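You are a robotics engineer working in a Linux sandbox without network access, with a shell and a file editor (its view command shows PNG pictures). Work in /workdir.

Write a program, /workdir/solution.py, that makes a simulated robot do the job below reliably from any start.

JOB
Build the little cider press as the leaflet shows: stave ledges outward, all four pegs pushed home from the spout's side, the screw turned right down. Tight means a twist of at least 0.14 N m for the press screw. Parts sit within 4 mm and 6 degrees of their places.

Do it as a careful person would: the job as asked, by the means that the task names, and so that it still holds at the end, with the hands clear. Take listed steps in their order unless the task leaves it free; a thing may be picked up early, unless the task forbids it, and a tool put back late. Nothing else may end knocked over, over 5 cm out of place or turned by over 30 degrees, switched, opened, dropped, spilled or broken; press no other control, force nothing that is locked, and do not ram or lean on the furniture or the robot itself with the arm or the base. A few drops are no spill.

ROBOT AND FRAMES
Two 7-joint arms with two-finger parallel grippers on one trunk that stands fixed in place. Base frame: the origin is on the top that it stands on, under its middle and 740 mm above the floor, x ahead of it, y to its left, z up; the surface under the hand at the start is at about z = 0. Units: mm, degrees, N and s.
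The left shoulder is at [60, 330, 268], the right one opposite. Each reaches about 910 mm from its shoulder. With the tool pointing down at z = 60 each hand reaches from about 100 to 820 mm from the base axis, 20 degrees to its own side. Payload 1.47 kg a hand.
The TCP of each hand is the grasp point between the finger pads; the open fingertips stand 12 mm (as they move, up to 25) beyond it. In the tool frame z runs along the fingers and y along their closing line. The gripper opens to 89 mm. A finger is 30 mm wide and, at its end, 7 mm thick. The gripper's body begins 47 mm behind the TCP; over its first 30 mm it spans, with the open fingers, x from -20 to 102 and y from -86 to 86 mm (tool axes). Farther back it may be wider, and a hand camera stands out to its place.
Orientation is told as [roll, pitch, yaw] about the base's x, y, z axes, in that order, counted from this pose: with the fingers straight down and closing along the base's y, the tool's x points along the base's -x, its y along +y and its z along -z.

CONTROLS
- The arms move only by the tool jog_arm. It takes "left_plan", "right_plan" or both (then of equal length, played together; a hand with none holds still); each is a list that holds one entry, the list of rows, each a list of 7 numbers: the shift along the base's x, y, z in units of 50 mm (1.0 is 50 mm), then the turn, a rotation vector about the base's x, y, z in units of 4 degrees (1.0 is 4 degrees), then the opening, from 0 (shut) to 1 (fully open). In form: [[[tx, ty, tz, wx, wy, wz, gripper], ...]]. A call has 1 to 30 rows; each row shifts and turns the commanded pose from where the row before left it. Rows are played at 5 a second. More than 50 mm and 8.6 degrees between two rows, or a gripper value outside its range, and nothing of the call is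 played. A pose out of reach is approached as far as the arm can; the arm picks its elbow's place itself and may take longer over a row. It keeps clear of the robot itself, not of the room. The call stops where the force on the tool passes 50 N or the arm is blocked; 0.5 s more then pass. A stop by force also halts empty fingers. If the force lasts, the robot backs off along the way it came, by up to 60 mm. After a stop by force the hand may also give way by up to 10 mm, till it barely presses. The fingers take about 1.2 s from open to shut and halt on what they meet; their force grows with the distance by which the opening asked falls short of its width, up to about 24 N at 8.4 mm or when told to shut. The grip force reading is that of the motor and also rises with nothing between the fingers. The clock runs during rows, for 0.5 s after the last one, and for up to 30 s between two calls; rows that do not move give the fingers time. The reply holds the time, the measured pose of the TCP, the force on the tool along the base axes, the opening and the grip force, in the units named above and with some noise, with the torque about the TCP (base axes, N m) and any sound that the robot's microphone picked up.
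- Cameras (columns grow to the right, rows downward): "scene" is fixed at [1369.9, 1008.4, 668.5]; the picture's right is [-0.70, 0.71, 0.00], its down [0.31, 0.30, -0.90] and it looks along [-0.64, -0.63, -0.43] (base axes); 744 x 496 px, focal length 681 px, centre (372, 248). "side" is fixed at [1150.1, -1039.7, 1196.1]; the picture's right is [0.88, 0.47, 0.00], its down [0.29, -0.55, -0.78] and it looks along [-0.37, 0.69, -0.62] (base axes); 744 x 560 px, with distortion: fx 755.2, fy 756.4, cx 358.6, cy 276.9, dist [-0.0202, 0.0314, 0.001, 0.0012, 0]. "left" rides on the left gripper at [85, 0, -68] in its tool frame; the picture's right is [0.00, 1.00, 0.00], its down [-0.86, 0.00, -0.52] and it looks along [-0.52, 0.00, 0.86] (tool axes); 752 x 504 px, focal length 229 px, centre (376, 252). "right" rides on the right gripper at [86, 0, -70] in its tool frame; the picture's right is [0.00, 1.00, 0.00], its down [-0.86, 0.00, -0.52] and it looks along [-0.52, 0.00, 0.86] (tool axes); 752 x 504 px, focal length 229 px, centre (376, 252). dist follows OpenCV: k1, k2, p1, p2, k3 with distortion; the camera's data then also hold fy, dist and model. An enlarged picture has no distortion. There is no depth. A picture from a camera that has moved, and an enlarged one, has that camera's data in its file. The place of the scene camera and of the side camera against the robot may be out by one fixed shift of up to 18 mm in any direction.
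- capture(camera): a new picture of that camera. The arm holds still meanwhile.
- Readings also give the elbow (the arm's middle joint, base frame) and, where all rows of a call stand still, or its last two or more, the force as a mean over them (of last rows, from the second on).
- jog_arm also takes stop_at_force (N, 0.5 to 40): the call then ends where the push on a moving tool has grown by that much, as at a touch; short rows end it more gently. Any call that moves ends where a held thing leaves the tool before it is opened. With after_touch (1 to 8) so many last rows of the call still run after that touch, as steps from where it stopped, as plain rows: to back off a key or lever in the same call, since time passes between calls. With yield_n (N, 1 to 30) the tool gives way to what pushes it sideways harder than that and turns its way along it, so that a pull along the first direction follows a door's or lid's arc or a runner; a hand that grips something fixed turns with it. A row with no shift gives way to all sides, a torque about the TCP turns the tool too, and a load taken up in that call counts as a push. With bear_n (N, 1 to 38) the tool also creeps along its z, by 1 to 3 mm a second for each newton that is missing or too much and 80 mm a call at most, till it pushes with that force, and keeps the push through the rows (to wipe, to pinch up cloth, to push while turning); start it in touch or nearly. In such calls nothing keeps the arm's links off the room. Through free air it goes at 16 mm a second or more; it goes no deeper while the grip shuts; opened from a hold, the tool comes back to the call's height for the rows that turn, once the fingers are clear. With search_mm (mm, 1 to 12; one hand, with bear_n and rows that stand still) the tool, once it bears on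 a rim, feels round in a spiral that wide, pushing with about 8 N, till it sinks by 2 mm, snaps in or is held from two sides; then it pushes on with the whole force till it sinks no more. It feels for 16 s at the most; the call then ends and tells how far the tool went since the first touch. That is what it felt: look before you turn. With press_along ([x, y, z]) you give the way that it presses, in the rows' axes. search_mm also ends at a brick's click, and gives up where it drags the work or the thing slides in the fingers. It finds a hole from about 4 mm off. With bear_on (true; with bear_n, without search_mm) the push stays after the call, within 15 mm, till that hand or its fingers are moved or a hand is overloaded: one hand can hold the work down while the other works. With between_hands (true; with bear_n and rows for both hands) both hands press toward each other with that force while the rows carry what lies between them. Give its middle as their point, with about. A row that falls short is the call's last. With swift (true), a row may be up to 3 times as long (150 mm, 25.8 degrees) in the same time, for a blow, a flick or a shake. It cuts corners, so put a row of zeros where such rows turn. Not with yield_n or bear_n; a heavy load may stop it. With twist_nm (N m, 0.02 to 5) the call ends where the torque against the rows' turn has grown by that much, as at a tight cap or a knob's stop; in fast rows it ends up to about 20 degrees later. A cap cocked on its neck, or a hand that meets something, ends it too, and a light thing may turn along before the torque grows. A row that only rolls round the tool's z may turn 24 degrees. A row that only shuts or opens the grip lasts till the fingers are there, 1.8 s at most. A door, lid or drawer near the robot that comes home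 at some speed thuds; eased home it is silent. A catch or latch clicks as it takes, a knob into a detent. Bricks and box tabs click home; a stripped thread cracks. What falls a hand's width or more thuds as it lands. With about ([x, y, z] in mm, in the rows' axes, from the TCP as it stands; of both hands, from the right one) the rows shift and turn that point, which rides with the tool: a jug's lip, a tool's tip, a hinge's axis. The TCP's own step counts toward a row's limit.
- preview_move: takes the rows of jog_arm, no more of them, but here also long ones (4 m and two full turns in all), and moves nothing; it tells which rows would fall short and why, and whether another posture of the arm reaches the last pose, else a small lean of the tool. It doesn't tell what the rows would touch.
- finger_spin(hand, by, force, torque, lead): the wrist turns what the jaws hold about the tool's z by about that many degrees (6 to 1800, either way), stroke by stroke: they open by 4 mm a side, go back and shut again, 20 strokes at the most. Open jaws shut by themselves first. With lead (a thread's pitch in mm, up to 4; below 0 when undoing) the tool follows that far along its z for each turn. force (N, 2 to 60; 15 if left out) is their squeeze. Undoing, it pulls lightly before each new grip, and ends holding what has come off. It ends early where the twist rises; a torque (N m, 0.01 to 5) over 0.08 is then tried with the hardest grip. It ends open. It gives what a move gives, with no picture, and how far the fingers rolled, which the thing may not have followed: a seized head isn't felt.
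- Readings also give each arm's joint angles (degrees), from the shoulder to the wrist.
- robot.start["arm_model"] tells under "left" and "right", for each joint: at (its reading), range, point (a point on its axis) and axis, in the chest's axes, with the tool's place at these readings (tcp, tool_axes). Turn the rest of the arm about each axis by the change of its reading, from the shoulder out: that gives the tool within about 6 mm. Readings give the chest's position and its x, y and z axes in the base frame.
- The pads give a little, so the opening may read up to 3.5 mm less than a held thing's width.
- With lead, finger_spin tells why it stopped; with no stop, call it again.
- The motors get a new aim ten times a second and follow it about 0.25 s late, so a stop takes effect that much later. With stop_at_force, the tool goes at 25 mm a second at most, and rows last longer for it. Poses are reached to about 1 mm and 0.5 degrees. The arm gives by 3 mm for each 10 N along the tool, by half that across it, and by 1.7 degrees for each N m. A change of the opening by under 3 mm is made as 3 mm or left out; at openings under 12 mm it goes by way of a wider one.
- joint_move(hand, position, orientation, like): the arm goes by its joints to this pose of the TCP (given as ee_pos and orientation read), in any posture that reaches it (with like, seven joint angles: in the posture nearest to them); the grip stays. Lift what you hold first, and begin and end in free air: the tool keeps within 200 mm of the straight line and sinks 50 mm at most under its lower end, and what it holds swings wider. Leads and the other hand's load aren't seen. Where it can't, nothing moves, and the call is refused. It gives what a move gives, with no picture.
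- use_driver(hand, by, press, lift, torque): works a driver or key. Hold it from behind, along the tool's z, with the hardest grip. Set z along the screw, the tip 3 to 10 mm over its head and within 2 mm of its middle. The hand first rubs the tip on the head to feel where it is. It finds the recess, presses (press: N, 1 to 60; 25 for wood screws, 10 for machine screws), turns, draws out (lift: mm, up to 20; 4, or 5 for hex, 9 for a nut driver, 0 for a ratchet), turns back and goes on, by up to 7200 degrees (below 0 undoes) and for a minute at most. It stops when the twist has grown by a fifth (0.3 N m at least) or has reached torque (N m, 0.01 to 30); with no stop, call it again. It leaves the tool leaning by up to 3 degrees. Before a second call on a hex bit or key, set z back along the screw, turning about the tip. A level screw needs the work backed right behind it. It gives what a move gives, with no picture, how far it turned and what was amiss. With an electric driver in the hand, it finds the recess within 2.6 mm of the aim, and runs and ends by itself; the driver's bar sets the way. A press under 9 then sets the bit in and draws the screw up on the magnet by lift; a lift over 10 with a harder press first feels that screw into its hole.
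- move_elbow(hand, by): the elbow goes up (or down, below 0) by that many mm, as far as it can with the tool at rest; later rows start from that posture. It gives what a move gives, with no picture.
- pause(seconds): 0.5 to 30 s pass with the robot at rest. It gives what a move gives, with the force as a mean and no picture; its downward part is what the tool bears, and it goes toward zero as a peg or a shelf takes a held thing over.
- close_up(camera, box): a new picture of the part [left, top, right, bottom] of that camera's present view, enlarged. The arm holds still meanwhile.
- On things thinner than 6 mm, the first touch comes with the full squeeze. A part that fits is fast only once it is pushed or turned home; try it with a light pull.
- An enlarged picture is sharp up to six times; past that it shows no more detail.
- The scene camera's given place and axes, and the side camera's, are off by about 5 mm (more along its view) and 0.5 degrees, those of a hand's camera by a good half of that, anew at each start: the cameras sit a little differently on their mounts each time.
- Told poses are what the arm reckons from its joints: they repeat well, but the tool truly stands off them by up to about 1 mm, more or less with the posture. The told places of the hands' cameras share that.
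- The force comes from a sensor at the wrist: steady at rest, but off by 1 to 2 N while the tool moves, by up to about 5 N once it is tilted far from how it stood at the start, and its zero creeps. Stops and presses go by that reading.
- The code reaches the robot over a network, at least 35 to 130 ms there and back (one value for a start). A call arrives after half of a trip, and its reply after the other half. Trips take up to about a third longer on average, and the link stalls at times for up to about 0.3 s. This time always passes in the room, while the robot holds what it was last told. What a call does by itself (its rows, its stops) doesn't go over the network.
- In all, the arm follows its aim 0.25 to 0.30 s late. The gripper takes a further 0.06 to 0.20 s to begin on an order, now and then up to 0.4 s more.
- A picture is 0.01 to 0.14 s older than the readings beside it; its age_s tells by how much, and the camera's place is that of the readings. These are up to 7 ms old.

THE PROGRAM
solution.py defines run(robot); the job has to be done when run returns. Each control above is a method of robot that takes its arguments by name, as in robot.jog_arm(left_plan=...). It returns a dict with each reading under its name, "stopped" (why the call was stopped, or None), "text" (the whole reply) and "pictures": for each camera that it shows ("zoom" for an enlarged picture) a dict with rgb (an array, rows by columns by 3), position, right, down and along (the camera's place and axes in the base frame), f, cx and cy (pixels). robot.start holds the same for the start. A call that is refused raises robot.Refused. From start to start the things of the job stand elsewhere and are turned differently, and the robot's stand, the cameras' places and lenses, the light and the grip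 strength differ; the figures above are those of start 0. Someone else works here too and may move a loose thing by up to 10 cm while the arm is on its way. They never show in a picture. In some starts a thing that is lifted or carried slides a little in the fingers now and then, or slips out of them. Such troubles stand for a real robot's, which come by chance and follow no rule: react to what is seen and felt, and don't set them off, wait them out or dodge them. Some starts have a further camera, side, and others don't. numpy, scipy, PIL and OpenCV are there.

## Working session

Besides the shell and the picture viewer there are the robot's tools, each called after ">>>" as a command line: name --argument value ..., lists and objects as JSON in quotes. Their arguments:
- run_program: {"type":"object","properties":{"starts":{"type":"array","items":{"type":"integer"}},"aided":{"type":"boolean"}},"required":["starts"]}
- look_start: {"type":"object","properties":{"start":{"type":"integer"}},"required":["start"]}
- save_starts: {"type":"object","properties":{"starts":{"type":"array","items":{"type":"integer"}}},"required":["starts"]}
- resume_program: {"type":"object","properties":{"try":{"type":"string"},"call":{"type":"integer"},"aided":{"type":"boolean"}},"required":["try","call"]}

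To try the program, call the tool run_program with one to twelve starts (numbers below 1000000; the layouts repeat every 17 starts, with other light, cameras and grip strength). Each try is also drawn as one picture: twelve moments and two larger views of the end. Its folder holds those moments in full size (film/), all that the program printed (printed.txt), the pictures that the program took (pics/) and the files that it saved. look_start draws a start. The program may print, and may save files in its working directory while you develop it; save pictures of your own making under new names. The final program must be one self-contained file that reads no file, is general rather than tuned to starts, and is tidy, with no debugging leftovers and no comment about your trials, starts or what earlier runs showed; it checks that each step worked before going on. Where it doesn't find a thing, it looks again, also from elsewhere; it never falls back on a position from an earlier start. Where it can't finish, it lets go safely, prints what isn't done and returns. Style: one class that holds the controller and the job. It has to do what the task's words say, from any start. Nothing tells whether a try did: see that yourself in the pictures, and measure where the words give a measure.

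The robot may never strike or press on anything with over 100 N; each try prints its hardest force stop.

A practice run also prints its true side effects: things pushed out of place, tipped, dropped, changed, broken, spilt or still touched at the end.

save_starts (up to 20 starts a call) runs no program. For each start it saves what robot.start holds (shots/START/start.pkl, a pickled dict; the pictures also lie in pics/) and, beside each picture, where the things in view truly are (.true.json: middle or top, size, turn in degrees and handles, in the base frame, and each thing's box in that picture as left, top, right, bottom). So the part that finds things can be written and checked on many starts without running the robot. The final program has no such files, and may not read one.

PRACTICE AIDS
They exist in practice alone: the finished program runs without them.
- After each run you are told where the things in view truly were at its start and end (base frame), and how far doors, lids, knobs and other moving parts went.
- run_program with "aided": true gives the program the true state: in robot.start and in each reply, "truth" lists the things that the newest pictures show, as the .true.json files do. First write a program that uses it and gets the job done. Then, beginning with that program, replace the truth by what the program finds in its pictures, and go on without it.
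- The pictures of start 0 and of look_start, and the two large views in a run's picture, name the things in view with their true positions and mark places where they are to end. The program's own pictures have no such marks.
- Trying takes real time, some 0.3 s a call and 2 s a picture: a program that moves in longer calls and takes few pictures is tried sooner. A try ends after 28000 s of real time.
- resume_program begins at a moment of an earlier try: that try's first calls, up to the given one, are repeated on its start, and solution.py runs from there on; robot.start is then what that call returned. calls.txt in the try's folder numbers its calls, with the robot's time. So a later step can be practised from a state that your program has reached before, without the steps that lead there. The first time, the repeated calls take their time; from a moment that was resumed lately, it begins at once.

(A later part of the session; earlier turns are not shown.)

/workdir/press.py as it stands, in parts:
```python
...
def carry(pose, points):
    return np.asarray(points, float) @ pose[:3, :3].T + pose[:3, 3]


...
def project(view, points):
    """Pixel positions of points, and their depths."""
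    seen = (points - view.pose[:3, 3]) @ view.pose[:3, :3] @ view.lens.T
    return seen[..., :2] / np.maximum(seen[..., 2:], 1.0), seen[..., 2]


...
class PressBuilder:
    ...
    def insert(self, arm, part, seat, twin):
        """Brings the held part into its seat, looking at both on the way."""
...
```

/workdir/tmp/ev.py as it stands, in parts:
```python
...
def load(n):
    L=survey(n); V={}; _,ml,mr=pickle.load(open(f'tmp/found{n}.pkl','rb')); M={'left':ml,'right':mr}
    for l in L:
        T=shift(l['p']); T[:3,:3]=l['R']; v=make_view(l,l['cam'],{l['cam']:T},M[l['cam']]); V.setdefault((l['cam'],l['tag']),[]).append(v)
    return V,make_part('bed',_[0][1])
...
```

```bash
cd /workdir && sed -n 420,830p src/e_job.py
```

```text
            tried.append(choice.seat)
            fallback = fallback or choice
            everything, self.parts = self.parts, others
            onward = next(self.plans(make_part(part.name, choice.seat.pose), seats), None)
            self.parts = everything
            if onward or not seats:
                return choice
            if len(tried) == 25:
                break
        return fallback

    # -------------------------------------------------------------------- handling

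    def lose(self, part):
        """Forgets a part that is not where it was, and notes where to begin looking for it."""
        self.trail = self.arms[part.hand].aim[:3, 3] if part.hand else middle(part)
        self.parts = [other for other in self.parts if other is not part]

    def note_miss(self, part, grip):
        """Remembers a grip that failed; after several, the part is sought anew."""
        part.misses.append(grip.pose)
        if len(part.misses) > 3:
            self.lose(part)

    def inspect(self, arm, part, grip):
        """Measures a loose part from two places, and ends facing it with the fingers open."""
        tree, views = self.obstacles()[1], []
        front = part.pose @ grip.pose @ shift(-50 * Z)
        for offset in ([-75, 0, -25], [-40, 50, -25], [-40, -50, -25], [0, 60, 0], [0, -60, 0], [0, 0, -30]):
            aside = front @ shift(offset)
            room = min(self.room(arm, aside, tree), self.room(arm, between(aside, front, 0.5), tree) + 8)
            if room > 15 and postures(arm, [aside, front]):
                break
        arm.gap = min(grip.width + SPARE_GAP, FULL_GAP)
        self.travel(arm, aside, front, part.pose @ grip.pose)
        views.append(self.look(arm, carry(part.pose, part.shape.cloud)))
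        self.move(arm, front, 20)
        views.append(self.look(arm, carry(part.pose, part.shape.cloud)))
        fit(views, [([part], slack_of(part))], (3, 2, 1.5, 1, 0.7, 0.5, 0.4), self.blockers(arm))
        if best_lookalike(part, views, self.blockers(arm), (1, 0.7, 0.5, 0.3)) < 0.46:
            self.doubts.append(middle(part))
            self.lose(part)
            raise RuntimeError(f"the {part.name} is not where it was")

    def take(self, part, planner):
        """Looks at the part, plans again where that shows it otherwise, and lifts it."""
        for _ in range(3):
            square(part)
            choice, expected = planner(), part.pose
            if not choice:
                self.lose(part)
                raise RuntimeError(f"the {part.name} cannot be gripped")
            self.inspect(choice.arm, part, choice.grip)
            square(part)
            if close(expected @ choice.grip.pose, part.pose @ choice.grip.pose, 6, 8):
                break
        else:
            raise RuntimeError(f"the {part.name} could not be measured")
        arm, tool = choice.arm, part.pose @ choice.grip.pose
        self.move(arm, tool @ shift(-45 * Z))
        if self.jog(arm, (tool, 5), stop_at_force=5):
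            self.set_gap(arm, 0)
        if not -4 < self.reading[arm.hand + "_finger_gap"] - choice.grip.width < 1.5 or arm.gap:
            self.withdraw(arm, choice.grip.width + SPARE_GAP)
            self.note_miss(part, choice.grip)
            raise RuntimeError(f"the fingers did not close on the {part.name}")
        part.pose, part.hand = inverse(choice.grip.pose), arm.hand
        if not self.jog(arm, (shift(12 * Z) @ tool, 3), (shift(45 * Z) @ tool, 5), stop_at_force=12):
            self.let_go(arm, part)
            self.note_miss(part, choice.grip)
            raise RuntimeError(f"the {part.name} is caught")
        return choice

    def withdraw(self, arm, gap):
        self.set_gap(arm, gap)
        self.jog(arm, (arm.aim @ shift(-10 * Z), 5), (arm.aim @ shift(-50 * Z), 20))

    def let_go(self, arm, part):
        part.pose, part.hand = self.tool(arm) @ part.pose, None
        self.withdraw(arm, self.reading[arm.hand + "_finger_gap"] + 9)

    def measure_held(self, arm, part, guides, views):
        """Measures the parts that the held part goes into, and then how it has slid in the fingers."""
        others, points = self.blockers(arm), carry(self.tool(arm) @ part.pose, part.shape.cloud)
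        fresh = [self.look(arm, points, 25)]
        if guides:
            before = guides[0].pose
            fit(views + fresh, [(guides, HOST_SLACK)], (3, 2, 1.5, 1, 0.7, 0.5, 0.4, 0.3), others)
            self.follow(guides, before)
            if min(support(guide, views + fresh, others) for guide in guides) < 0.4:
                self.survey_again(self.parts[0].pose[:3, 3])
                raise RuntimeError(f"the {guides[0].name} is not where it was")
            afar = self.look_from_afar(np.r_[points, [middle(guide) for guide in guides]], 30)
            fit([afar], [(guides, np.zeros(6))], (3, 2, 1.5, 1, 0.7, 0.5), others, [([afar], SCENE_SLACK)])
            if min(support(guide, [afar], others) for guide in guides) > 0.3:
                fresh.append(afar)
        sinking, start = self.tool(arm)[2, :3] * [-1, 0, -1], part.pose
        for angles in ([0], [0, -5, 5, -10, 10, -16, 16, -23, 23]):
            poses = [shift(slide * sinking) @ turn(angle * Y, 14 * Z) @ start
                     for angle in angles for slide in (0, 4, 8, 12)]
            if best_of(part, poses, HELD_SLACK, fresh, others, (3, 2, 1.5, 1, 0.7, 0.5, 0.4, 0.3)) > 0.58:
                break

    def follow(self, measured, before):
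        """Moves the parts built so far along with those of them that were measured anew."""
        motion = measured[0].pose @ inverse(before)
        for part in self.parts:
            if (part.seat or part.name == "bed") and not any(part is other for other in measured):
                part.pose = motion @ part.pose

    def steer(self, arm, part, wanted, tip):
        """The aim that puts the tip of the held part where the wanted pose has it."""
        return shift(carry(wanted, tip) - carry(self.tool(arm) @ part.pose, tip)) @ arm.aim

    def insert(self, arm, part, seat, twin):
        """Brings the held part into its seat, looking at both on the way."""
        guides = [other for other in self.parts if other.name == ("upright" if part.name == "beam" else seat.host)]
        place = lambda back: self.seated(seat, back, twin)
        holding = lambda back: place(back) @ inverse(part.pose)
        poses = [holding(seat.clear), holding(seat.short)]
        if part.name == "beam":
            across = place(0)[:3, 1] * np.sign(place(0)[:3, 1] @ (arm.points[0] - place(0)[:3, 3]))
            poses.insert(0, shift(110 * across + 10 * Z) @ poses[0])
        self.travel(arm, *poses)
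        views = [self.look(arm, carry(guide.pose, guide.shape.points)) for guide in guides]
        self.measure_held(arm, part, guides, views)
        way = place(0)[:3, 3] - place(1)[:3, 3]
        lead = carry(place(0), part.shape.cloud) @ way
        tip = part.shape.cloud[lead > lead.max() - 2].mean(0)
        if not close(arm.aim, holding(seat.clear), 3, 3):
            self.move(arm, holding(seat.clear), 10)
        self.move(arm, holding(seat.entry + 6), 5, stop_at_force=4)
        for offset in seat.feel:
            self.measure_held(arm, part, guides, views)
            if not close(self.tool(arm), holding(seat.entry + 6), 4, 1):
                self.move(arm, holding(seat.entry + 6), 3)
            poised = place(seat.entry + 3.5) @ shift(offset)
            self.jog(arm, (self.steer(arm, part, poised, tip), 2))
            aim = between(arm.aim, self.steer(arm, part, poised, tip), 0.7)
            legs = [(seat.entry + 2, 2), (seat.entry - 4, 1), (seat.short + 3, 4), (seat.short - seat.beyond, 1)]
            self.jog(arm, *((shift((seat.entry + 3.5 - back) * way) @ aim, step)
                            for back, step in legs[2 * (seat.entry == 0):]), stop_at_force=4)
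            missing = (carry(place(seat.short), tip) - carry(self.tool(arm) @ part.pose, tip)) @ way
            if missing < 6 or not self.jog(arm, (self.steer(arm, part, place(seat.entry + 6), tip), 3), stop_at_force=9):
                return
        raise RuntimeError(f"the {part.name} did not go into its place")

    def push_home(self, peg):
        """Pushes a peg fully in with the edge of the shut fingers."""
        points, tree = self.obstacles(peg)
        home, choices = self.seated(peg.seat), []
        way, end = home[:3, 2], carry(home, -20 * Z)
        for arm, tilt, roll in itertools.product(self.arms.values(), (25, 35, 45, 15), (0, 90, -90, 180)):
            tool = pointing_down(0 * Z, heading(way), -tilt) @ turn(roll * Z)
            edge = np.round(unit(way @ tool[:3, :2])) * [15, 7.2]
            tool = shift(end - carry(tool, [*edge, fingertip(0) - 1.5])) @ tool
            poses = [shift(z * Z - back * way) @ tool for back, z in ((42, 40), (42, 0), (0, 0))]
            cost = self.effort(arm, poses, [45, 0, 0], points, tree) + 0.05 * tilt + 3 * arm.parked + (roll != 0)
            choices.append((cost, arm, poses))
        cost, arm, (above, before, last) = min(choices, key=lambda choice: choice[0])
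        if not np.isfinite(cost):
            raise RuntimeError("the peg's head cannot be reached")
        self.travel(arm, above, before, last)
        self.set_gap(arm, 0)
        self.move(arm, before, 5, stop_at_force=4)
        self.jog(arm, (shift(-5 * way) @ last, 3), (shift(4 * way) @ last, 1), stop_at_force=4)
        peg.pose = shift(max((last[:3, 3] - self.tool(arm)[:3, 3]) @ way - 2, 0) * -way) @ home
        self.jog(arm, (shift(-10 * way) @ arm.aim, 10), (above, 30))
        self.set_gap(arm, 45)
        return arm

    def grip_screw(self, arm, screw):
        """Takes the flats of the hub from above, with the wrist wound back; returns the idle torque."""
        hub = lambda spin, lift=0: screw.pose @ pointing_down((fingertip(24) - 20 + lift) * Z, spin)
        spin = max((-15, 165), key=lambda spin: roll_left(arm, hub(spin)))
        arm.gap = 40
        self.travel(arm, hub(spin, 40), hub(spin))
        if not self.sits(arm, screw, screw.seat):
            raise RuntimeError("the screw is not in the nut")
        self.move(arm, hub(spin, 35))
        self.move(arm, hub(spin), 5, stop_at_force=5)
        idle = self.reading[arm.hand + "_ft_torque"][2]
        self.set_gap(arm, 0)
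        if not 19 < self.reading[arm.hand + "_finger_gap"] < 25.5:
            self.withdraw(arm, 40)
            raise RuntimeError("the fingers did not close on the screw")
        return idle

    def turn_down(self, screw):
        """Turns the screw down by half turns until it bears, then by small steps until it is tight."""
        arm = min(self.arms.values(), key=lambda arm: np.linalg.norm(arm.points[0] - middle(screw)) + 100 * arm.parked)
        bears = False
        for _ in range(24):
            idle, start, twist = self.grip_screw(arm, screw), self.tool(arm), 0
            for _ in range(20 * bears):
                self.jog(arm, (arm.aim @ turn(2 * Z), 1))
                twist = self.reading[arm.hand + "_ft_torque"][2] - idle
                if twist > TIGHT_TWIST:
                    break
            if not bears:
                row = rows_through(start, [start @ turn(min(roll_left(arm, start), 180) / 30 * Z)], 0, 1)
                self.play(arm, 30 * row, start, bear_n=3, twist_nm=0.12)
            bears = bool(self.reading["stopped"]) or twist > 0.12
            screw.pose = self.tool(arm) @ inverse(start) @ screw.pose
            self.withdraw(arm, 40)
            if twist > TIGHT_TWIST:
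                return arm
        raise RuntimeError("the screw does not get tight")

    def sits(self, arm, part, seat):
        """Looks at a part that was let go, and tells whether it is in that seat."""
        views = [self.look(arm, carry(part.pose, part.shape.cloud), 20)]
        slack = np.array([1, 1, 3, 1.5, 1.5, 0 if part.name in ("peg", "plate") else 2])
        poses = [part.pose @ turn(lag * Z) for lag in ((0, -8, 8, 16) if part.name == "screw" else (0,))]
        poses.append(shift(carry(self.seated(seat, seat.short), 0 * Z) - part.pose[:3, 3]) @ part.pose)
        if best_of(part, poses, slack, views, self.blockers(arm), (2.5, 2, 1.5, 1, 0.7, 0.5, 0.4)) < 0.3:
            self.lose(part)
            return False
        return not seat.host or self.enrol(part, seat)

    def put(self, choice, part):
        """Brings the held part to the chosen seat, lets go and checks that it sits there."""
        self.insert(choice.arm, part, choice.seat, choice.twin)
        self.let_go(choice.arm, part)
        if not self.sits(choice.arm, part, choice.seat):
            raise RuntimeError(f"the {part.name} does not sit in its place")

    def finish(self, part):
        """Drives a peg or the screw home and checks that it is."""
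        arm = self.push_home(part) if part.name == "peg" else self.turn_down(part)
        part.home = self.sits(arm, part, part.seat) and self.shortfall(part, part.seat) < 3
        if not part.home:
            raise RuntimeError(f"the {part.name} is not home")

    def set_aside(self, part, seats):
        planner = lambda: self.plan_aside(part, seats)
        choice = planner() if part.hand else self.take(part, planner)
        if not choice:
            raise RuntimeError(f"there is no room for the {part.name}")
        self.put(choice, part)

    # -------------------------------------------------------------------- building

    def next_seats(self):
        """The empty seats of the first unfinished step."""
        free = ([seat for seat in seats if not any(part.seat is seat for part in self.parts)] for seats in STEPS.values())
        return next(filter(None, free), [])

    def free_seats(self, name):
        """The empty seats of the first unfinished step for that kind of part."""
        for seats in STEPS.values():
            free = [seat for seat in seats if not any(part.seat is seat for part in self.parts)]
            if free and seats[0].name == name:
                return free if self.host_of(free[0]).seat or free[0].host == "bed" else []
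        return []

    def add_part(self, seats):
        """Adds one part to the press, or does what has to come before that."""
        name, bed = seats[0].name, self.parts[0]
        loose = [part for part in self.parts if part is not bed and not part.seat]
        start = self.arms["left"].points[0] if name == "stave" else bed.pose[:3, 3]
        part = max((part for part in loose if part.name == name), key=lambda part: (
            covers(part, bed), -len(part.misses), np.linalg.norm(middle(part) - start)))
        for below in (bed, part):
            for other in loose:
                if other is not part and covers(other, below):
                    return self.set_aside(other, self.free_seats(other.name))
        first = heading(self.arms["right"].points[0] - bed.pose[:3, 3]) - 90
        seats = sorted(seats, key=lambda seat: (heading(self.seated(seat)[:3, 3] - bed.pose[:3, 3]) - first) % 360)
        square(part)
        planner = lambda: next(self.plans(part, seats), None)
        if planner():
            self.put(self.take(part, planner), part)
        else:
            self.set_aside(part, seats)

    def missing_parts(self):
        return {name: lack for name, count in COUNTS.items()
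                if (lack := count - sum(part.name == name for part in self.parts))}

    def survey_again(self, spot):
        """Scans the table around a spot, brings the known parts up to date and finds lost ones."""
        arm = min(self.arms.values(), key=lambda arm: np.linalg.norm(spot - arm.points[0]) + 120 * arm.parked
                  - 1000 * bool(self.held(arm)))
        way = (spot - arm.points[0]) * [1, 1, 0]
        position = arm.points[0] * [1, 1, 0] + unit(way) * np.clip(np.linalg.norm(way), 330, 560)
        scan = self.scan(arm, position + max(400, self.obstacles()[0][:, 2].max() + 190) * Z)
        scan.new = np.isinf(cKDTree(self.clutter).query(scan.points, distance_upper_bound=8)[0])
        scan.ceiling = max(scan.ceiling, *(carry(part.pose, part.shape.cloud)[:, 2].max() + 10
                                           for part in self.parts if part.seat or part.name == "bed"))
        for part in [part for part in self.parts if not part.hand]:
            self.check_in(scan, part, self.blockers(arm))
        for name in self.missing_parts():
            self.find_seated(scan, name, self.blockers(arm))
        for name, count in self.missing_parts().items():
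            known = [part for part in self.parts if not part.hand]
            self.parts += find([scan], name, count, known, self.rng, (True, True), self.doubts)
        self.take_in([scan])

    def check_in(self, scan, part, others):
        """Measures a known part anew if the scan should show it, and forgets it if it is gone."""
        facing = visible_edges(part.shape, carry(inverse(part.pose), scan.view.pose[:3, 3]))
        if len(edges_in(scan.view, part, others)[0]) < 0.6 * len(facing):
            return
        before = part.pose
        seen = best_of(part, [before], slack_of(part, 0.7), scan.views, others, (3, 2, 1.5, 1, 0.7, 0.5))
        if part.name == "bed":
            if seen < 0.45:
                part.pose = next((found.pose for found in find([scan], "bed", 1, [], self.rng)), before)
            part.pose = upright_on_table(part.pose)
            self.follow([part], before)
        elif seen < 0.3:
            self.lose(part)
        elif part.seat:
            self.enrol(part, part.seat)

    def find_seated(self, scan, name, others):
        """Takes note of lost parts that the scan shows in seats thought to be empty."""
        for seat in self.free_seats(name):
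            part = make_part(name, self.seated(seat))
            poses = [self.seated(seat, back, turn(spin * Z)) for back in {0, seat.short}
                     for spin in (range(0, 180, 12) if name == "screw" else [0])]
            seen = best_of(part, poses, slack_of(part, 0.5), scan.views, others, (3, 2, 1.5, 1, 0.7, 0.5))
            if seen > 0.48 and name in self.missing_parts() and self.enrol(part, seat):
                self.parts.append(part)

    def search(self, name):
        """Looks for a lost part, first where it was last known and then all over the table."""
        spots = [np.array([*position[:2], 0.0]) for _, position in LOOKOUTS] + [np.array([*p, 0.0]) for p in OUTSKIRTS]
        if self.trail is not None:
            spots = [self.trail] + sorted(spots, key=lambda spot: np.linalg.norm(spot - self.trail))
        for spot in spots:
            self.survey_again(spot)
            if name not in self.missing_parts():
                return
        raise RuntimeError(f"a {name} was not found")

    def attempt(self, action, *arguments):
        """Does the action; after a setback, reports it and sorts out what the hands still hold."""
        try:
            action(*arguments)
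        except (RuntimeError, self.robot.Refused) as problem:
            print(f"Setback: {problem}.")
            self.setbacks += 1
            for arm in self.arms.values():
                if self.held(arm) and self.reading[arm.hand + "_finger_gap"] < 3:
                    self.lose(self.held(arm)[0])
                    self.set_gap(arm, 30)

    def undone(self):
        """The steps of the leaflet that are not finished."""
        return [step for step, seats in STEPS.items()
                if not all(any(part.seat is seat and part.home for part in self.parts) for seat in seats)]

    def work(self):
        """Does the next thing that is to be done."""
        held = next((part for part in self.parts if part.hand), None)
        entered = next((part for part in self.parts if part.seat and not part.home), None)
        seats = self.next_seats()
        if held:
            choice = next(self.plans(held, [seat for seat in seats if seat.name == held.name]), None)
            if choice:
                self.put(choice, held)
            else:
                self.set_aside(held, self.free_seats(held.name))
        elif entered:
            self.finish(entered)
        elif seats[0].name in self.missing_parts():
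            self.search(seats[0].name)
        else:
            self.add_part(seats)

    def lower_held(self, arm, part):
        """Lowers the held part until it touches something, and lets go."""
        self.jog(arm, (shift(-arm.aim[2, 3] * Z) @ arm.aim, 10), stop_at_force=4)
        self.let_go(arm, part)

    def clear_hands(self):
        """Puts down what is still held and takes both arms away from the press."""
        for arm in self.arms.values():
            for part in self.held(arm):
                self.attempt(self.set_aside, part, [])
            for part in self.held(arm):
                self.attempt(self.lower_held, arm, part)
        for arm in self.arms.values():
            if not arm.parked:
                self.attempt(self.travel, arm, PARKS[arm.hand])

    def build(self):
        """Works until the press is built, or until setbacks follow each other without progress."""
        while self.undone() and self.setbacks < PATIENCE:
            self.attempt(self.work if self.surveyed else self.survey)
            home = sum(part.home for part in self.parts)
            if home > self.most_home:
                self.most_home, self.setbacks = home, 0
        self.clear_hands()
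        print(f"Not done: {', '.join(self.undone())}." if self.undone() else "The press is built.")


def run(robot):
    PressBuilder(robot).build()
```

```bash
cd /workdir && cat dev.py devrun.py ed.py ost.py lg cfg.json; cat map.py; ls runs | tail -50 | tr '\n' ' '
```

```text
# ---- development harness (appended to the program)
import pickle, os, sys, traceback, time, json, copy
import warnings; warnings.simplefilter('ignore')
np.set_printoptions(precision=2,suppress=True,linewidth=200)
CFG=json.load(open('/workdir/cfg.json'))
def eul(T): return np.round(T[:3,3],1).tolist(),np.round(Rotation.from_matrix(T[:3,:3]).as_euler('ZYX',degrees=True),1).tolist()
def dif(A,B):
    D=inverse(A)@B; return np.r_[D[:3,3],Rotation.from_matrix(D[:3,:3]).as_rotvec(degrees=True)].round(2)
class Counted:
    def __init__(s,r,n=0): s.r=r; s.n=n; s.start=r.start; s.Refused=r.Refused; s.log=open('log.txt','a'); s.tag=''
    def __getattr__(s,k):
        def f(**kw):
            s.n+=1
            try: out=getattr(s.r,k)(**kw)
            except s.Refused as e: s.n-=1; print(s.n,k,'REFUSED',e,{a:np.round(v,1).tolist() for a,v in kw.items() if a in('position','orientation','like')},file=s.log,flush=True); raise
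            h=kw.get('hand') or ('left' if 'left_plan' in kw else 'right')
            if 'clock' in out and h+'_ee_pos' in out:
                ex=[l[:170] for l in out['text'].split('\n') if not l.startswith(('left_','right_','clock','chest','left joints','right joints','stops so far'))]
                print(s.n,k[:5],h[0],out['clock'],out[h+'_ee_pos'],out[h+'_orientation'],'F',out.get(h+'_mean force',out[h+'_ft_force']),'T',out[h+'_ft_torque'],'g',out[h+'_finger_gap'],ex or '',file=s.log,flush=True)
            return out
        return f
SEATS=[s for v in STEPS.values() for s in v]
def say(b,*a): print(b.robot.n,*a); print('#',*a,file=b.robot.log,flush=True)
def save_state(b,tag):
    st={k:v for k,v in b.__dict__.items() if k not in('robot','parts','reading')}; st['scene']=SimpleNamespace(**{**vars(b.scene),'raw':None,'image':np.zeros((*b.scene.image.shape[:2],0))})
    st['parts']=[{**p.__dict__,'shape':None,'seat':next((i for i,s in enumerate(SEATS) if s is p.seat),None)} for p in b.parts]
    st['reading']={k:v for k,v in b.reading.items() if k!='pictures'}; st['n']=b.robot.n
    pickle.dump(st,open(f'state{b.robot.n}.pkl','wb')); print('#state',b.robot.n,tag,file=b.robot.log,flush=True)
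def load_state(cls,robot,path):
    st=pickle.load(open(path,'rb')); b=cls.__new__(cls); n=st.pop('n'); b.trail=None; b.doubts=[]; b.surveyed=True; b.setbacks=0; b.most_home=0; b.__dict__.update(st); b.robot=Counted(robot,n) if robot else None
    b.parts=[SimpleNamespace(**{'home':p['seat'] is not None,'misses':[],**p,'shape':KINDS[p['name']].shape,'seat':None if p['seat'] is None else SEATS[p['seat']]}) for p in st['parts']]
    for p in b.parts:
        if p.seat and not p.seat.short: p.pose=b.seated(p.seat)
    return b
_fit=fit; FITS=[]
def keep(b,views,parts,tag):
    """store views and the state for offline study"""
    V=[{**v.__dict__,'image':cv2.imencode('.png',v.raw)[1],'raw':None} for v in views]
    pickle.dump((V,parts),open(f'fit{b.robot.n:04d}_{tag}.pkl','wb'))
_mv=make_view
def make_view(picture,*a,**k):
    v=_mv(picture,*a,**k); v.raw=np.asarray(picture['rgb'],np.uint8); return v
def pack(p): return (p.name,p.pose.copy(),p.hand)
class Dev(PressBuilder):
    pass
exec(open('/workdir/devrun.py').read())
B=None
def L(*a): print('#',*a,file=B.robot.log,flush=True)
def snap(views,parts,others,who):
    keep(B,views,([(p.name,a,p.hand,p.pose.copy()) for p,a in parts],[pack(o) for o in others]),who)
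    L(' fit',who,*[f'{p.name} {dif(a,p.pose)} s{support(p,views,list(others)):.2f}' for p,a in parts])
_bl=best_lookalike
def best_lookalike(part,views,others,*a):
    r=_bl(part,views,others,*a); part.support=r
    if sys._getframe(1).f_code.co_name=='inspect': snap(views,[(part,B.exp)],others,'inspect')
    return r
class Dev(PressBuilder):
    def inspect(s,arm,part,grip):
        s.exp=part.pose; L('inspect',part.name,eul(part.pose),arm.hand,'grip',eul(grip.pose),grip.width); return super().inspect(arm,part,grip)
    def measure_held(s,arm,part,host,views):
        P=[(p,p.pose) for p in (part,*host)]; V=[]; zm=s.zoom
        s.zoom=lambda *x:(V.append(zm(*x)),V[-1])[1]
        try: super().measure_held(arm,part,host,views)
        finally:
            del s.zoom; O=s.blockers(arm); keep(s,views+V[:2],([(p.name,a,p.hand,p.pose.copy()) for p,a in P],[pack(o) for o in O]),'held')
            L(' fit held',*[f"{p.name} {dif(a,p.pose)} s{'/'.join(f'{support(p,[v],O):.2f}' for v in V[:2])}" for p,a in P[:2]],'cam',*[dif(s.scene.pose,v.pose)[:2] for v in V[:2] if v.camera=='scene'])
    def calibrate_scene(s,bed):
        V=[]; zm=s.zoom; s.zoom=lambda *x:(V.append(zm(*x)),V[-1])[1]
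        try: super().calibrate_scene(bed)
        finally: del s.zoom
        V[0].pose=s.scene.pose; snap(V,[(bed,bed.pose)],[],'scene'); L(' scene',dif(s.scene.told,s.scene.pose))
    def sits(s,arm,part,seat):
        a=part.pose; lk=s.look; V=[]
        s.look=lambda *x:(V.append(lk(*x)),V[-1])[1]
        try: r=super().sits(arm,part,seat)
        finally: del s.look
        snap(V,[(part,a)],s.blockers(arm),'sits'); L(' sits',r,'off',dif(s.seated(seat),part.pose)); return r

    def put(s,c,part):
        L('put',part.name,c.arm.hand,'cost',round(c.cost,1),[i for i,x in enumerate(SEATS) if x is c.seat] or eul(c.seat.pose)); super().put(c,part)
    def survey_again(s,spot):
        t=time.time(); old=list(s.parts); super().survey_again(spot)
        say(s,'survey_again',spot.round(),'new',[(p.name,eul(p.pose),round(getattr(p,'support',-1),2)) for p in s.parts if not any(p is o for o in old)],'missing',s.missing_parts(),round(time.time()-t))
    def scan(s,arm,position):
        sc=super().scan(arm,position); keep(s,sc.views,([],[pack(p) for p in s.parts]),'scan'); return sc
    def set_aside(s,part,seats): say(s,'aside',part.name); super().set_aside(part,seats)
    def survey(s):
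        t=time.time(); super().survey(); say(s,'survey',round(time.time()-t),s.missing_parts())
        for p in s.parts: L('  found',p.name,eul(p.pose),round(p.support,2))
    def work(s):
        save_state(s,[p.name for p in s.parts if p.seat][-1:])
        if sum(p.seat is not None for p in s.parts)>=CFG.get('parts',99): s.setbacks=99; return
        try: return super().work()
        except Exception as e: L('EXC',e); print(s.robot.n,end=' '); raise
if os.path.exists('/workdir/devx.py'): exec(open('/workdir/devx.py').read())
def run(robot):
    global B
    t=time.time()
    if robot.start['clock']==0: B=Dev(Counted(robot))
    else: B=load_state(Dev,robot,CFG['state'])
    try: B.build()
    except Exception: traceback.print_exc(limit=-3,file=sys.stdout)
    save_state(B,'end'); print('placed',sum(p.seat is not None for p in B.parts),'real',round(time.time()-t))
"""tiny editing helpers: from ed import *; f('src/e_job.py'); rep(a,b); method(name,new); save()"""
import re
S={}
def f(path):
    save(); S['p']=path; S['s']=open(path).read()
def save():
    if S: open(S['p'],'w').write(S['s'])
def rep(a,b):
    assert S['s'].count(a)==1,(S['s'].count(a),a)
    S['s']=S['s'].replace(a,b)
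def method(name,new):
    s=S['s']; m=re.search(r'    def '+name+r'\(.*?(?=\n    def |\n    # -----|\n\ndef |\Z)',s,re.S); assert m,name
    S['s']=s[:m.start()]+(new.strip('\n')+'\n' if new else '')+s[m.end()+(0 if new else 1):]
def func(name,new):
    s=S['s']; m=re.search(r'^def '+name+r'\(.*?(?=\n\n\n|\Z)',s,re.S|re.M); assert m,name
    S['s']=s[:m.start()]+new.strip('\n')+('\n' if m.end()==len(s) else '')+s[m.end()+(0 if new else 3):]
"""offline access to saved states"""
import glob,pickle
src=open('/workdir/press.py').read()+open('/workdir/dev.py').read()
exec(src)
def state(pat):
    b=load_state(PressBuilder,None,glob.glob('/workdir/runs/'+pat+'.pkl')[0]); return b
#!/bin/bash
# lg RUN FROM TO : compact call log
awk -v a=$2 -v b=$3 '/^[0-9]/{n=$1} n>=a&&n<=b' runs/$1*/log.txt | sed -e 's/np.float64//g' -e 's/jog_a //' -e 's/, /,/g' -e 's/the force on the tool changed by as much as was asked.*/F/' -e 's/stopped in row/row/' -e 's/ (right hand)//;s/ (left hand)//' -e 's/  */ /g' | cut -c1-${4:-170}
{"state":"/workdir/runs/027_start4/state404.pkl"}
from ost import *
import sys
ims=[]
for st in sys.argv[1:]:
    b=state(st); im=np.full((420,700,3),255,np.uint8)
    def px(P): return np.int32(np.c_[(P[:,1]+550)/2,(P[:,0]+40)/2])
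    def dots(P,col):
        u=px(P); ok=(u>=0).all(1)&(u<[700,420]).all(1); im[u[ok,1],u[ok,0]]=col if np.ndim(col)==1 else col[ok]
    dots(b.table,np.array([200,200,200]))
    C=b.clutter[np.argsort(b.clutter[:,2])]; dots(C,cv2.applyColorMap(np.uint8(np.clip(C[:,2],0,255))[:,None],cv2.COLORMAP_TURBO)[:,0])
    for p in b.parts:
        if not p.hand: dots(carry(p.pose,p.shape.points),np.array([255,0,255]))
    for a in b.arms.values(): cv2.circle(im,tuple(px(a.points[:1])[0].tolist()),32,(0,0,0))
    for x in range(0,800,100): cv2.putText(im,str(x),(0,(x+40)//2),0,.35,0)
    for y in range(-500,900,100): cv2.putText(im,str(y),((y+550)//2,10),0,.35,0)
    ims.append(im)
while len(ims)%2: ims.append(ims[0]*0)
cv2.imwrite('tmp/m1.png',np.vstack([np.hstack(ims[i:i+2]) for i in range(0,len(ims),2)]))
007_start16 008_start16 009_start21 009_start30 010_start34 010_start35 010_start36 010_start37 010_start38 010_start39 010_start40 010_start41 010_start42 011_start43 011_start44 011_start45 011_start46 011_start47 011_start48 011_start49 011_start50 012_start37 013_start51 014_start68 015_start68 016_start68 017_start68 018_start68 019_start68 020_start68 021_start68 022_start68 023_start68 024_start68 025_start68 026_start0 026_start1 026_start2 026_start5 027_start11 027_start12 027_start13 027_start15 027_start16 027_start3 027_start4 027_start6 027_start8 027_start9 028_start4 
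```

```bash
cd /workdir && for s in 8 9; do echo == $s; grep -n "^#" runs/027_start$s/log.txt | grep -v "found\|#state" | awk '/inspect upright/{f=1} f' | head -24 | cut -c1-190; done; ls shots | tr '\n' ' '
```

```text
== 8
359:# inspect upright ([330.7, 561.9, -0.3], [-46.2, 0.1, 0.5]) left grip ([0.0, 0.0, 180.8], [180.0, 0.0, 180.0]) 30
363:#  fit inspect upright [-0.16 -1.96  1.11 -0.28 -0.12 -0.17] s0.66
368:# put upright left cost 0.0 [12]
372:#  fit held upright [-3.68 -1.82  0.28 -0.57  0.62 -0.3 ] s0.63/0.56 bed [ 0.37 -0.55 -0.02 -0.   -0.   -0.03] s0.69/0.70 cam [-2.73 -0.73]
374:#  fit held upright [-0.19 -0.16 -0.17 -0.05  0.12 -0.31] s0.63/0.55 bed [-0.1   0.14 -0.15 -0.   -0.    0.02] s0.66/0.71 cam [-2.6  -0.66]
378:#  fit held upright [-0.1  -0.18 -0.12 -0.04  0.1  -0.32] s0.64/0.53 bed [-0.02 -0.05  0.03 -0.   -0.    0.01] s0.67/0.71 cam [-2.65 -0.69]
382:#  fit held upright [ 0.22  0.25  0.1   0.1  -0.08 -0.21] s0.65/0.55 bed [ 0.1   0.01  0.09  0.   -0.   -0.  ] s0.68/0.71 cam [-2.62 -0.74]
387:#  fit held upright [-0.09 -0.09  0.02 -0.02  0.02 -0.15] s0.63/0.54 bed [-0.08  0.03 -0.04 -0.   -0.    0.  ] s0.67/0.72 cam [-2.61 -0.75]
391:#  fit held upright [ 0.12  0.19  0.02  0.07  0.02 -0.13] s0.64/0.54 bed [ 0.07 -0.02 -0.01 -0.   -0.   -0.01] s0.68/0.71 cam [-2.59 -0.71]
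395:#  fit held upright [-0.09  0.22 -0.05  0.06  0.12  0.06] s0.66/0.55 bed [-0.   -0.01  0.07 -0.   -0.    0.01] s0.69/0.72 cam [-2.6  -0.78]
399:#  fit held upright [ 5.48  0.58 -0.21  0.21 -2.68 -0.3 ] s0.62/0.41 bed [ 0.05  0.03 -0.06 -0.   -0.   -0.01] s0.68/0.70 cam [-2.54 -0.67]
405:#  fit sits upright [ 0.56 -0.06 -1.01 -0.07  0.08 -0.1 ] s0.70
406:#  sits True off [-0.  0.  0. -0. -0. -0.]
408:# inspect upright ([348.4, 603.9, 25.1], [-113.8, -0.4, -90.0]) left grip ([0.0, -14.4, 164.4], [-90.0, 45.0, 180.0]) 36
413:#  fit inspect upright [   0.78   -0.41  201.42 -179.83   -0.05   -0.02] s0.74
414:# inspect upright ([532.4, 522.0, 25.6], [-113.8, -0.4, 90.2]) left grip ([0.0, 14.4, 164.4], [90.0, 45.0, 180.0]) 36
419:#  fit inspect upright [  0.31   0.77 201.52 179.64  -0.59  -0.11] s0.75
420:# inspect upright ([347.8, 603.0, 25.7], [-113.7, 0.0, -90.2]) left grip ([0.0, -14.4, 164.4], [-90.0, 45.0, 180.0]) 36
425:#  fit inspect upright [  -0.04   -0.38  201.55 -179.66    0.59    0.1 ] s0.74
426:# EXC the upright could not be measured
428:# inspect upright ([532.4, 522.0, 25.5], [-113.8, -0.4, 90.2]) left grip ([0.0, 14.4, 164.4], [90.0, 45.0, 180.0]) 36
433:#  fit inspect upright [  0.23   0.77 201.44 179.7   -0.15  -0.09] s0.74
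434:# inspect upright ([348.0, 602.9, 25.7], [-113.7, -0.3, -90.1]) left grip ([0.0, -14.4, 164.4], [-90.0, 45.0, 180.0]) 36
439:#  fit inspect upright [  -0.05   -0.02  201.4  -179.75    0.16    0.12] s0.75
== 9
589:# inspect upright ([303.5, 525.2, 2.0], [-79.6, 0.2, 0.2]) left grip ([0.0, 0.0, 180.8], [180.0, 0.0, 180.0]) 30
593:#  fit inspect upright [-0.34 -0.51 -0.25 -0.15 -0.08  0.09] s0.62
598:# put upright left cost 0.0 [12]
602:#  fit held upright [ 0.65  0.32 -1.13  0.09 -0.05  0.07] s0.64/0.71 bed [ 0.37 -0.05 -0.12 -0.    0.   -0.  ] s0.60/0.74 cam [-0.13  0.59]
604:#  fit held upright [ 0.13 -0.08 -0.08 -0.02  0.02  0.13] s0.65/0.72 bed [ 0.06  0.05  0.18  0.    0.   -0.03] s0.61/0.72 cam [-0.04  0.44]
609:#  fit sits upright [-0.14  0.57 -0.56  0.08 -0.14 -0.21] s0.62
610:#  sits True off [ 0.  0.  0.  0.  0. -0.]
612:# inspect upright ([387.2, 293.7, 20.8], [-153.3, 12.3, 89.6]) left grip ([0.0, 17.6, 160.2], [-90.0, -60.0, 180.0]) 36
617:#  fit inspect upright [ -1.02   0.83   0.58   0.29   0.32 -11.77] s0.62
618:# inspect upright ([387.6, 294.6, 21.9], [-153.0, 24.1, 90.0]) right grip ([0.0, 16.4, 101.0], [90.0, -90.0, 0.0]) 36
624:#  fit inspect upright [  0.49   1.33 202.18 179.56   1.19  -0.24] s0.72
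625:# inspect upright ([295.0, 474.3, 23.0], [-152.9, 23.3, -90.4]) right grip ([0.0, -17.6, 160.2], [-90.0, 60.0, 180.0]) 36
630:#  fit inspect upright [  -0.35   -0.51  201.81 -179.36   -2.04    0.05] s0.70
631:# EXC the upright could not be measured
633:# inspect upright ([387.7, 295.0, 22.3], [-152.9, 24.6, 90.2]) right grip ([0.0, 16.4, 101.0], [90.0, -90.0, 0.0]) 36
638:#  fit inspect upright [  0.3    1.78 201.87 179.42   0.69  -0.04] s0.72
639:# inspect upright ([295.1, 474.4, 23.1], [-152.9, 24.2, -90.4]) right grip ([0.0, -17.6, 160.2], [-90.0, 60.0, 180.0]) 36
644:#  fit inspect upright [  -0.07   -0.83  201.91 -179.37   -0.68    0.08] s0.69
645:# inspect upright ([387.4, 294.8, 22.7], [-152.9, 24.6, 90.2]) right grip ([0.0, 16.4, 101.0], [90.0, -90.0, 0.0]) 36
650:#  fit inspect upright [ -0.01   1.26 201.83 179.35   0.44  -0.03] s0.72
651:# EXC the upright could not be measured
653:# inspect upright ([295.4, 474.5, 23.1], [-152.9, 24.3, -90.4]) right grip ([0.0, -17.6, 160.2], [-90.0, 60.0, 180.0]) 36
658:#  fit inspect upright [   0.07   -0.57  201.88 -179.37   -0.47    0.07] s0.69
659:# inspect upright ([387.6, 294.9, 22.4], [-153.0, 24.6, 90.2]) right grip ([0.0, 16.4, 101.0], [90.0, -90.0, 0.0]) 36
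0 1 10 11 12 13 14 15 16 2 3 4 5 6 7 8 9 
```

View /workdir/start0/pics/000_scene.png

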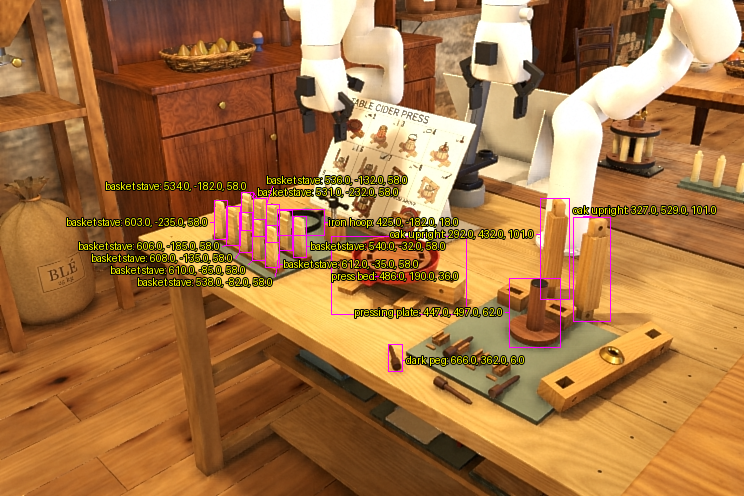

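```bash
cd /workdir && cat show.py; ls runs/027_start8/fit04[0-3]*inspect*; cat > tmp/ends.py <<'EOF'
import sys; sys.path.insert(0,'/workdir')
from ost import *
ims=[]
for fn in sorted(glob.glob('runs/027_start8/fit0*inspect*'))[-3:-1]:
    V,(parts,others)=pickle.load(open(fn,'rb'))
    row=[]
    for v in V:
        im=cv2.imdecode(v['image'],1)[...,::-1]; row.append(cv2.resize(im,(752,504)))
    ims.append(np.hstack(row))
cv2.imwrite('tmp/m1.png',np.vstack(ims))
EOF
./p tmp/ends.py
```

```text
from tools import *
from press import *
import sys
ims=[]
for f in sys.argv[1:]:
    V,P,O=loadfit(f); ims+=[overlay(V[-1],P,O)]
montage(ims,3 if len(ims)>4 else 2,'tmp/m1.png',.58 if len(ims)>4 else .7)
runs/027_start8/fit0426_inspect.pkl
runs/027_start8/fit0432_inspect.pkl
runs/027_start8/fit0438_inspect.pkl
```

View /workdir/tmp/m1.png

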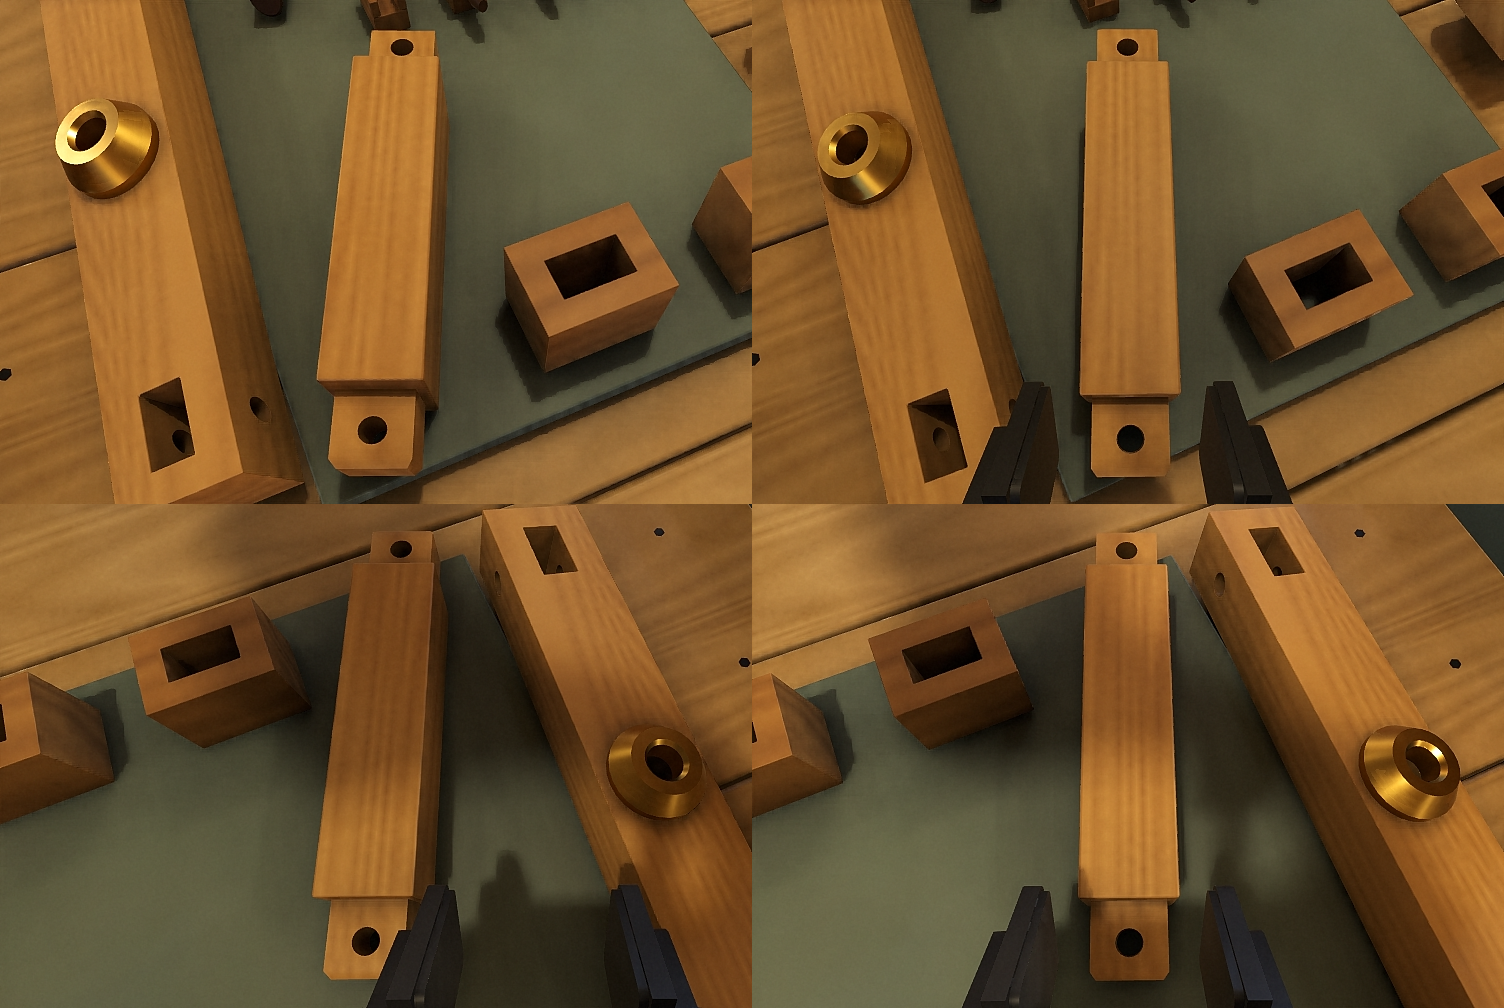

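```bash
cd /workdir && cat > tmp/ends.py <<'EOF'
import sys; sys.path.insert(0,'/workdir')
from ost import *
ims=[]
for fn in sorted(glob.glob('runs/027_start8/fit0*inspect*'))[-3:-1]:
    V,(parts,others)=pickle.load(open(fn,'rb'))
    for v in V[1:]:
        im=cv2.imdecode(v['image'],1)[...,::-1]; print(im.shape); ims.append(cv2.resize(im[370:504,310:450],None,fx=4,fy=4,interpolation=cv2.INTER_CUBIC))
cv2.imwrite('tmp/m1.png',np.hstack(ims))
EOF
./p tmp/ends.py; python3 -c "
import json
for s in (8,9,4):
    d=json.load(open(f'/workdir/shots/{s}/pics/'+[f for f in __import__('os').listdir(f'/workdir/shots/{s}/pics') if 'scene.true' in f][0]))
    for t in (d if isinstance(d,list) else d.get('things',d)):
        if 'upright' in str(t): print(s,str(t)[:400])
"
```

```text
(504, 752, 3)
(504, 752, 3)
8 {'name': 'oak upright', 'centre': [328.0, 560.0, 101.0], 'size': [36.0, 30.0, 202.0], 'yaw': 134.0, 'tilt': 0, 'foot_top_z': [0.0, 202.0], 'box': [583, 238, 636, 394]}
8 {'name': 'oak upright', 'centre': [439.0, 563.0, 25.0], 'size': [36.0, 30.0, 202.0], 'yaw': -113.0, 'tilt': 90, 'foot_top_z': [10.0, 40.0], 'box': [431, 381, 617, 424]}
9 {'name': 'oak upright', 'centre': [342.0, 384.0, 21.0], 'size': [36.0, 30.0, 202.0], 'yaw': -153.0, 'tilt': 90, 'foot_top_z': [0.0, 42.0], 'box': [359, 250, 385, 264]}
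9 {'name': 'oak upright', 'centre': [303.0, 525.0, 101.0], 'size': [36.0, 30.0, 202.0], 'yaw': 101.0, 'tilt': 0, 'foot_top_z': [0.0, 202.0], 'box': [386, 169, 407, 259]}
4 {'name': 'oak upright', 'centre': [313.0, 339.0, 101.0], 'size': [36.0, 30.0, 202.0], 'yaw': 95.0, 'tilt': 0, 'foot_top_z': [0.0, 202.0], 'box': [323, 119, 346, 210]}
4 {'name': 'oak upright', 'centre': [454.0, 524.0, 44.0], 'size': [36.0, 30.0, 202.0], 'yaw': -53.0, 'tilt': 102, 'foot_top_z': [4.0, 84.0], 'box': [389, 164, 478, 191]}
```

View /workdir/tmp/m1.png

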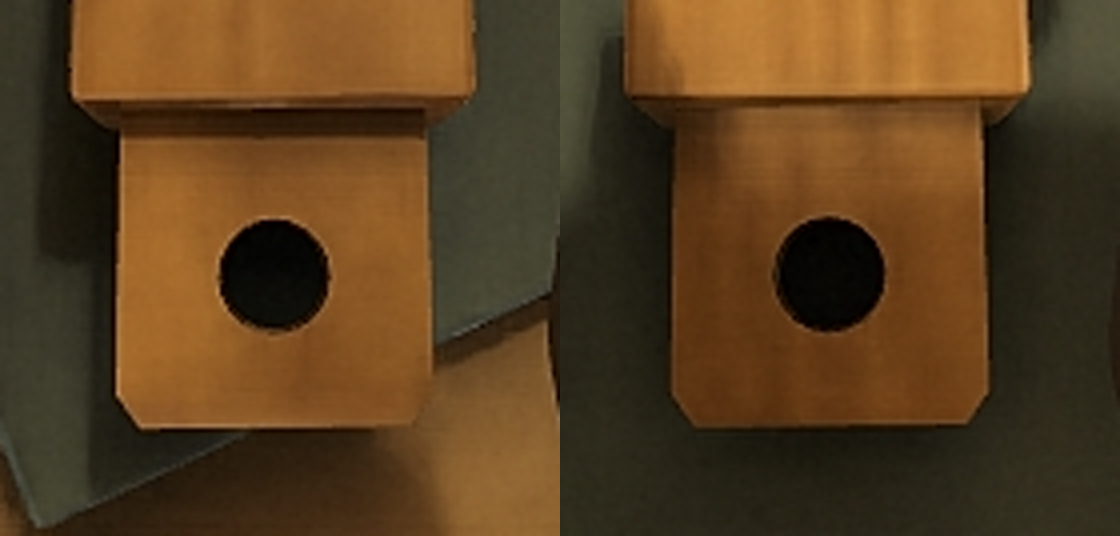

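```bash
cd /workdir && cat > tmp/ends.py <<'EOF'
import sys; sys.path.insert(0,'/workdir')
from ost import *
ims=[]
for fn in ['runs/027_start8/fit0349_inspect.pkl'][:0]+[f for s in (8,9,3,16,12) for f in sorted(glob.glob(f'runs/027_start{s}/fit0*inspect*'))]:
    V,(parts,others)=pickle.load(open(fn,'rb'))
    n,a,h,pose=parts[0]
    if n!='upright' or len(ims)>=8: continue
    if 'start8' in fn and len(ims)>=2: continue
    if 'start9' in fn and len(ims)>=5: continue
    v=SimpleNamespace(**V[-1]); im=cv2.imdecode(v.image,1)[...,::-1]
    px,d=project(v,carry(pose,np.array([[0,0,195.]])))
    r=int(30*v.lens[0,0]/d[0]); c=px[0]
    M=np.float32([[190/r,0,190-190/r*c[0]],[0,190/r,190-190/r*c[1]]])
    ims.append(cv2.warpAffine(np.ascontiguousarray(im),M,(380,380),flags=cv2.INTER_CUBIC))
cv2.imwrite('tmp/m1.png',np.vstack([np.hstack(ims[:4]),np.hstack(ims[4:8])]))
EOF
./p tmp/ends.py
```

```text
(no output)
```

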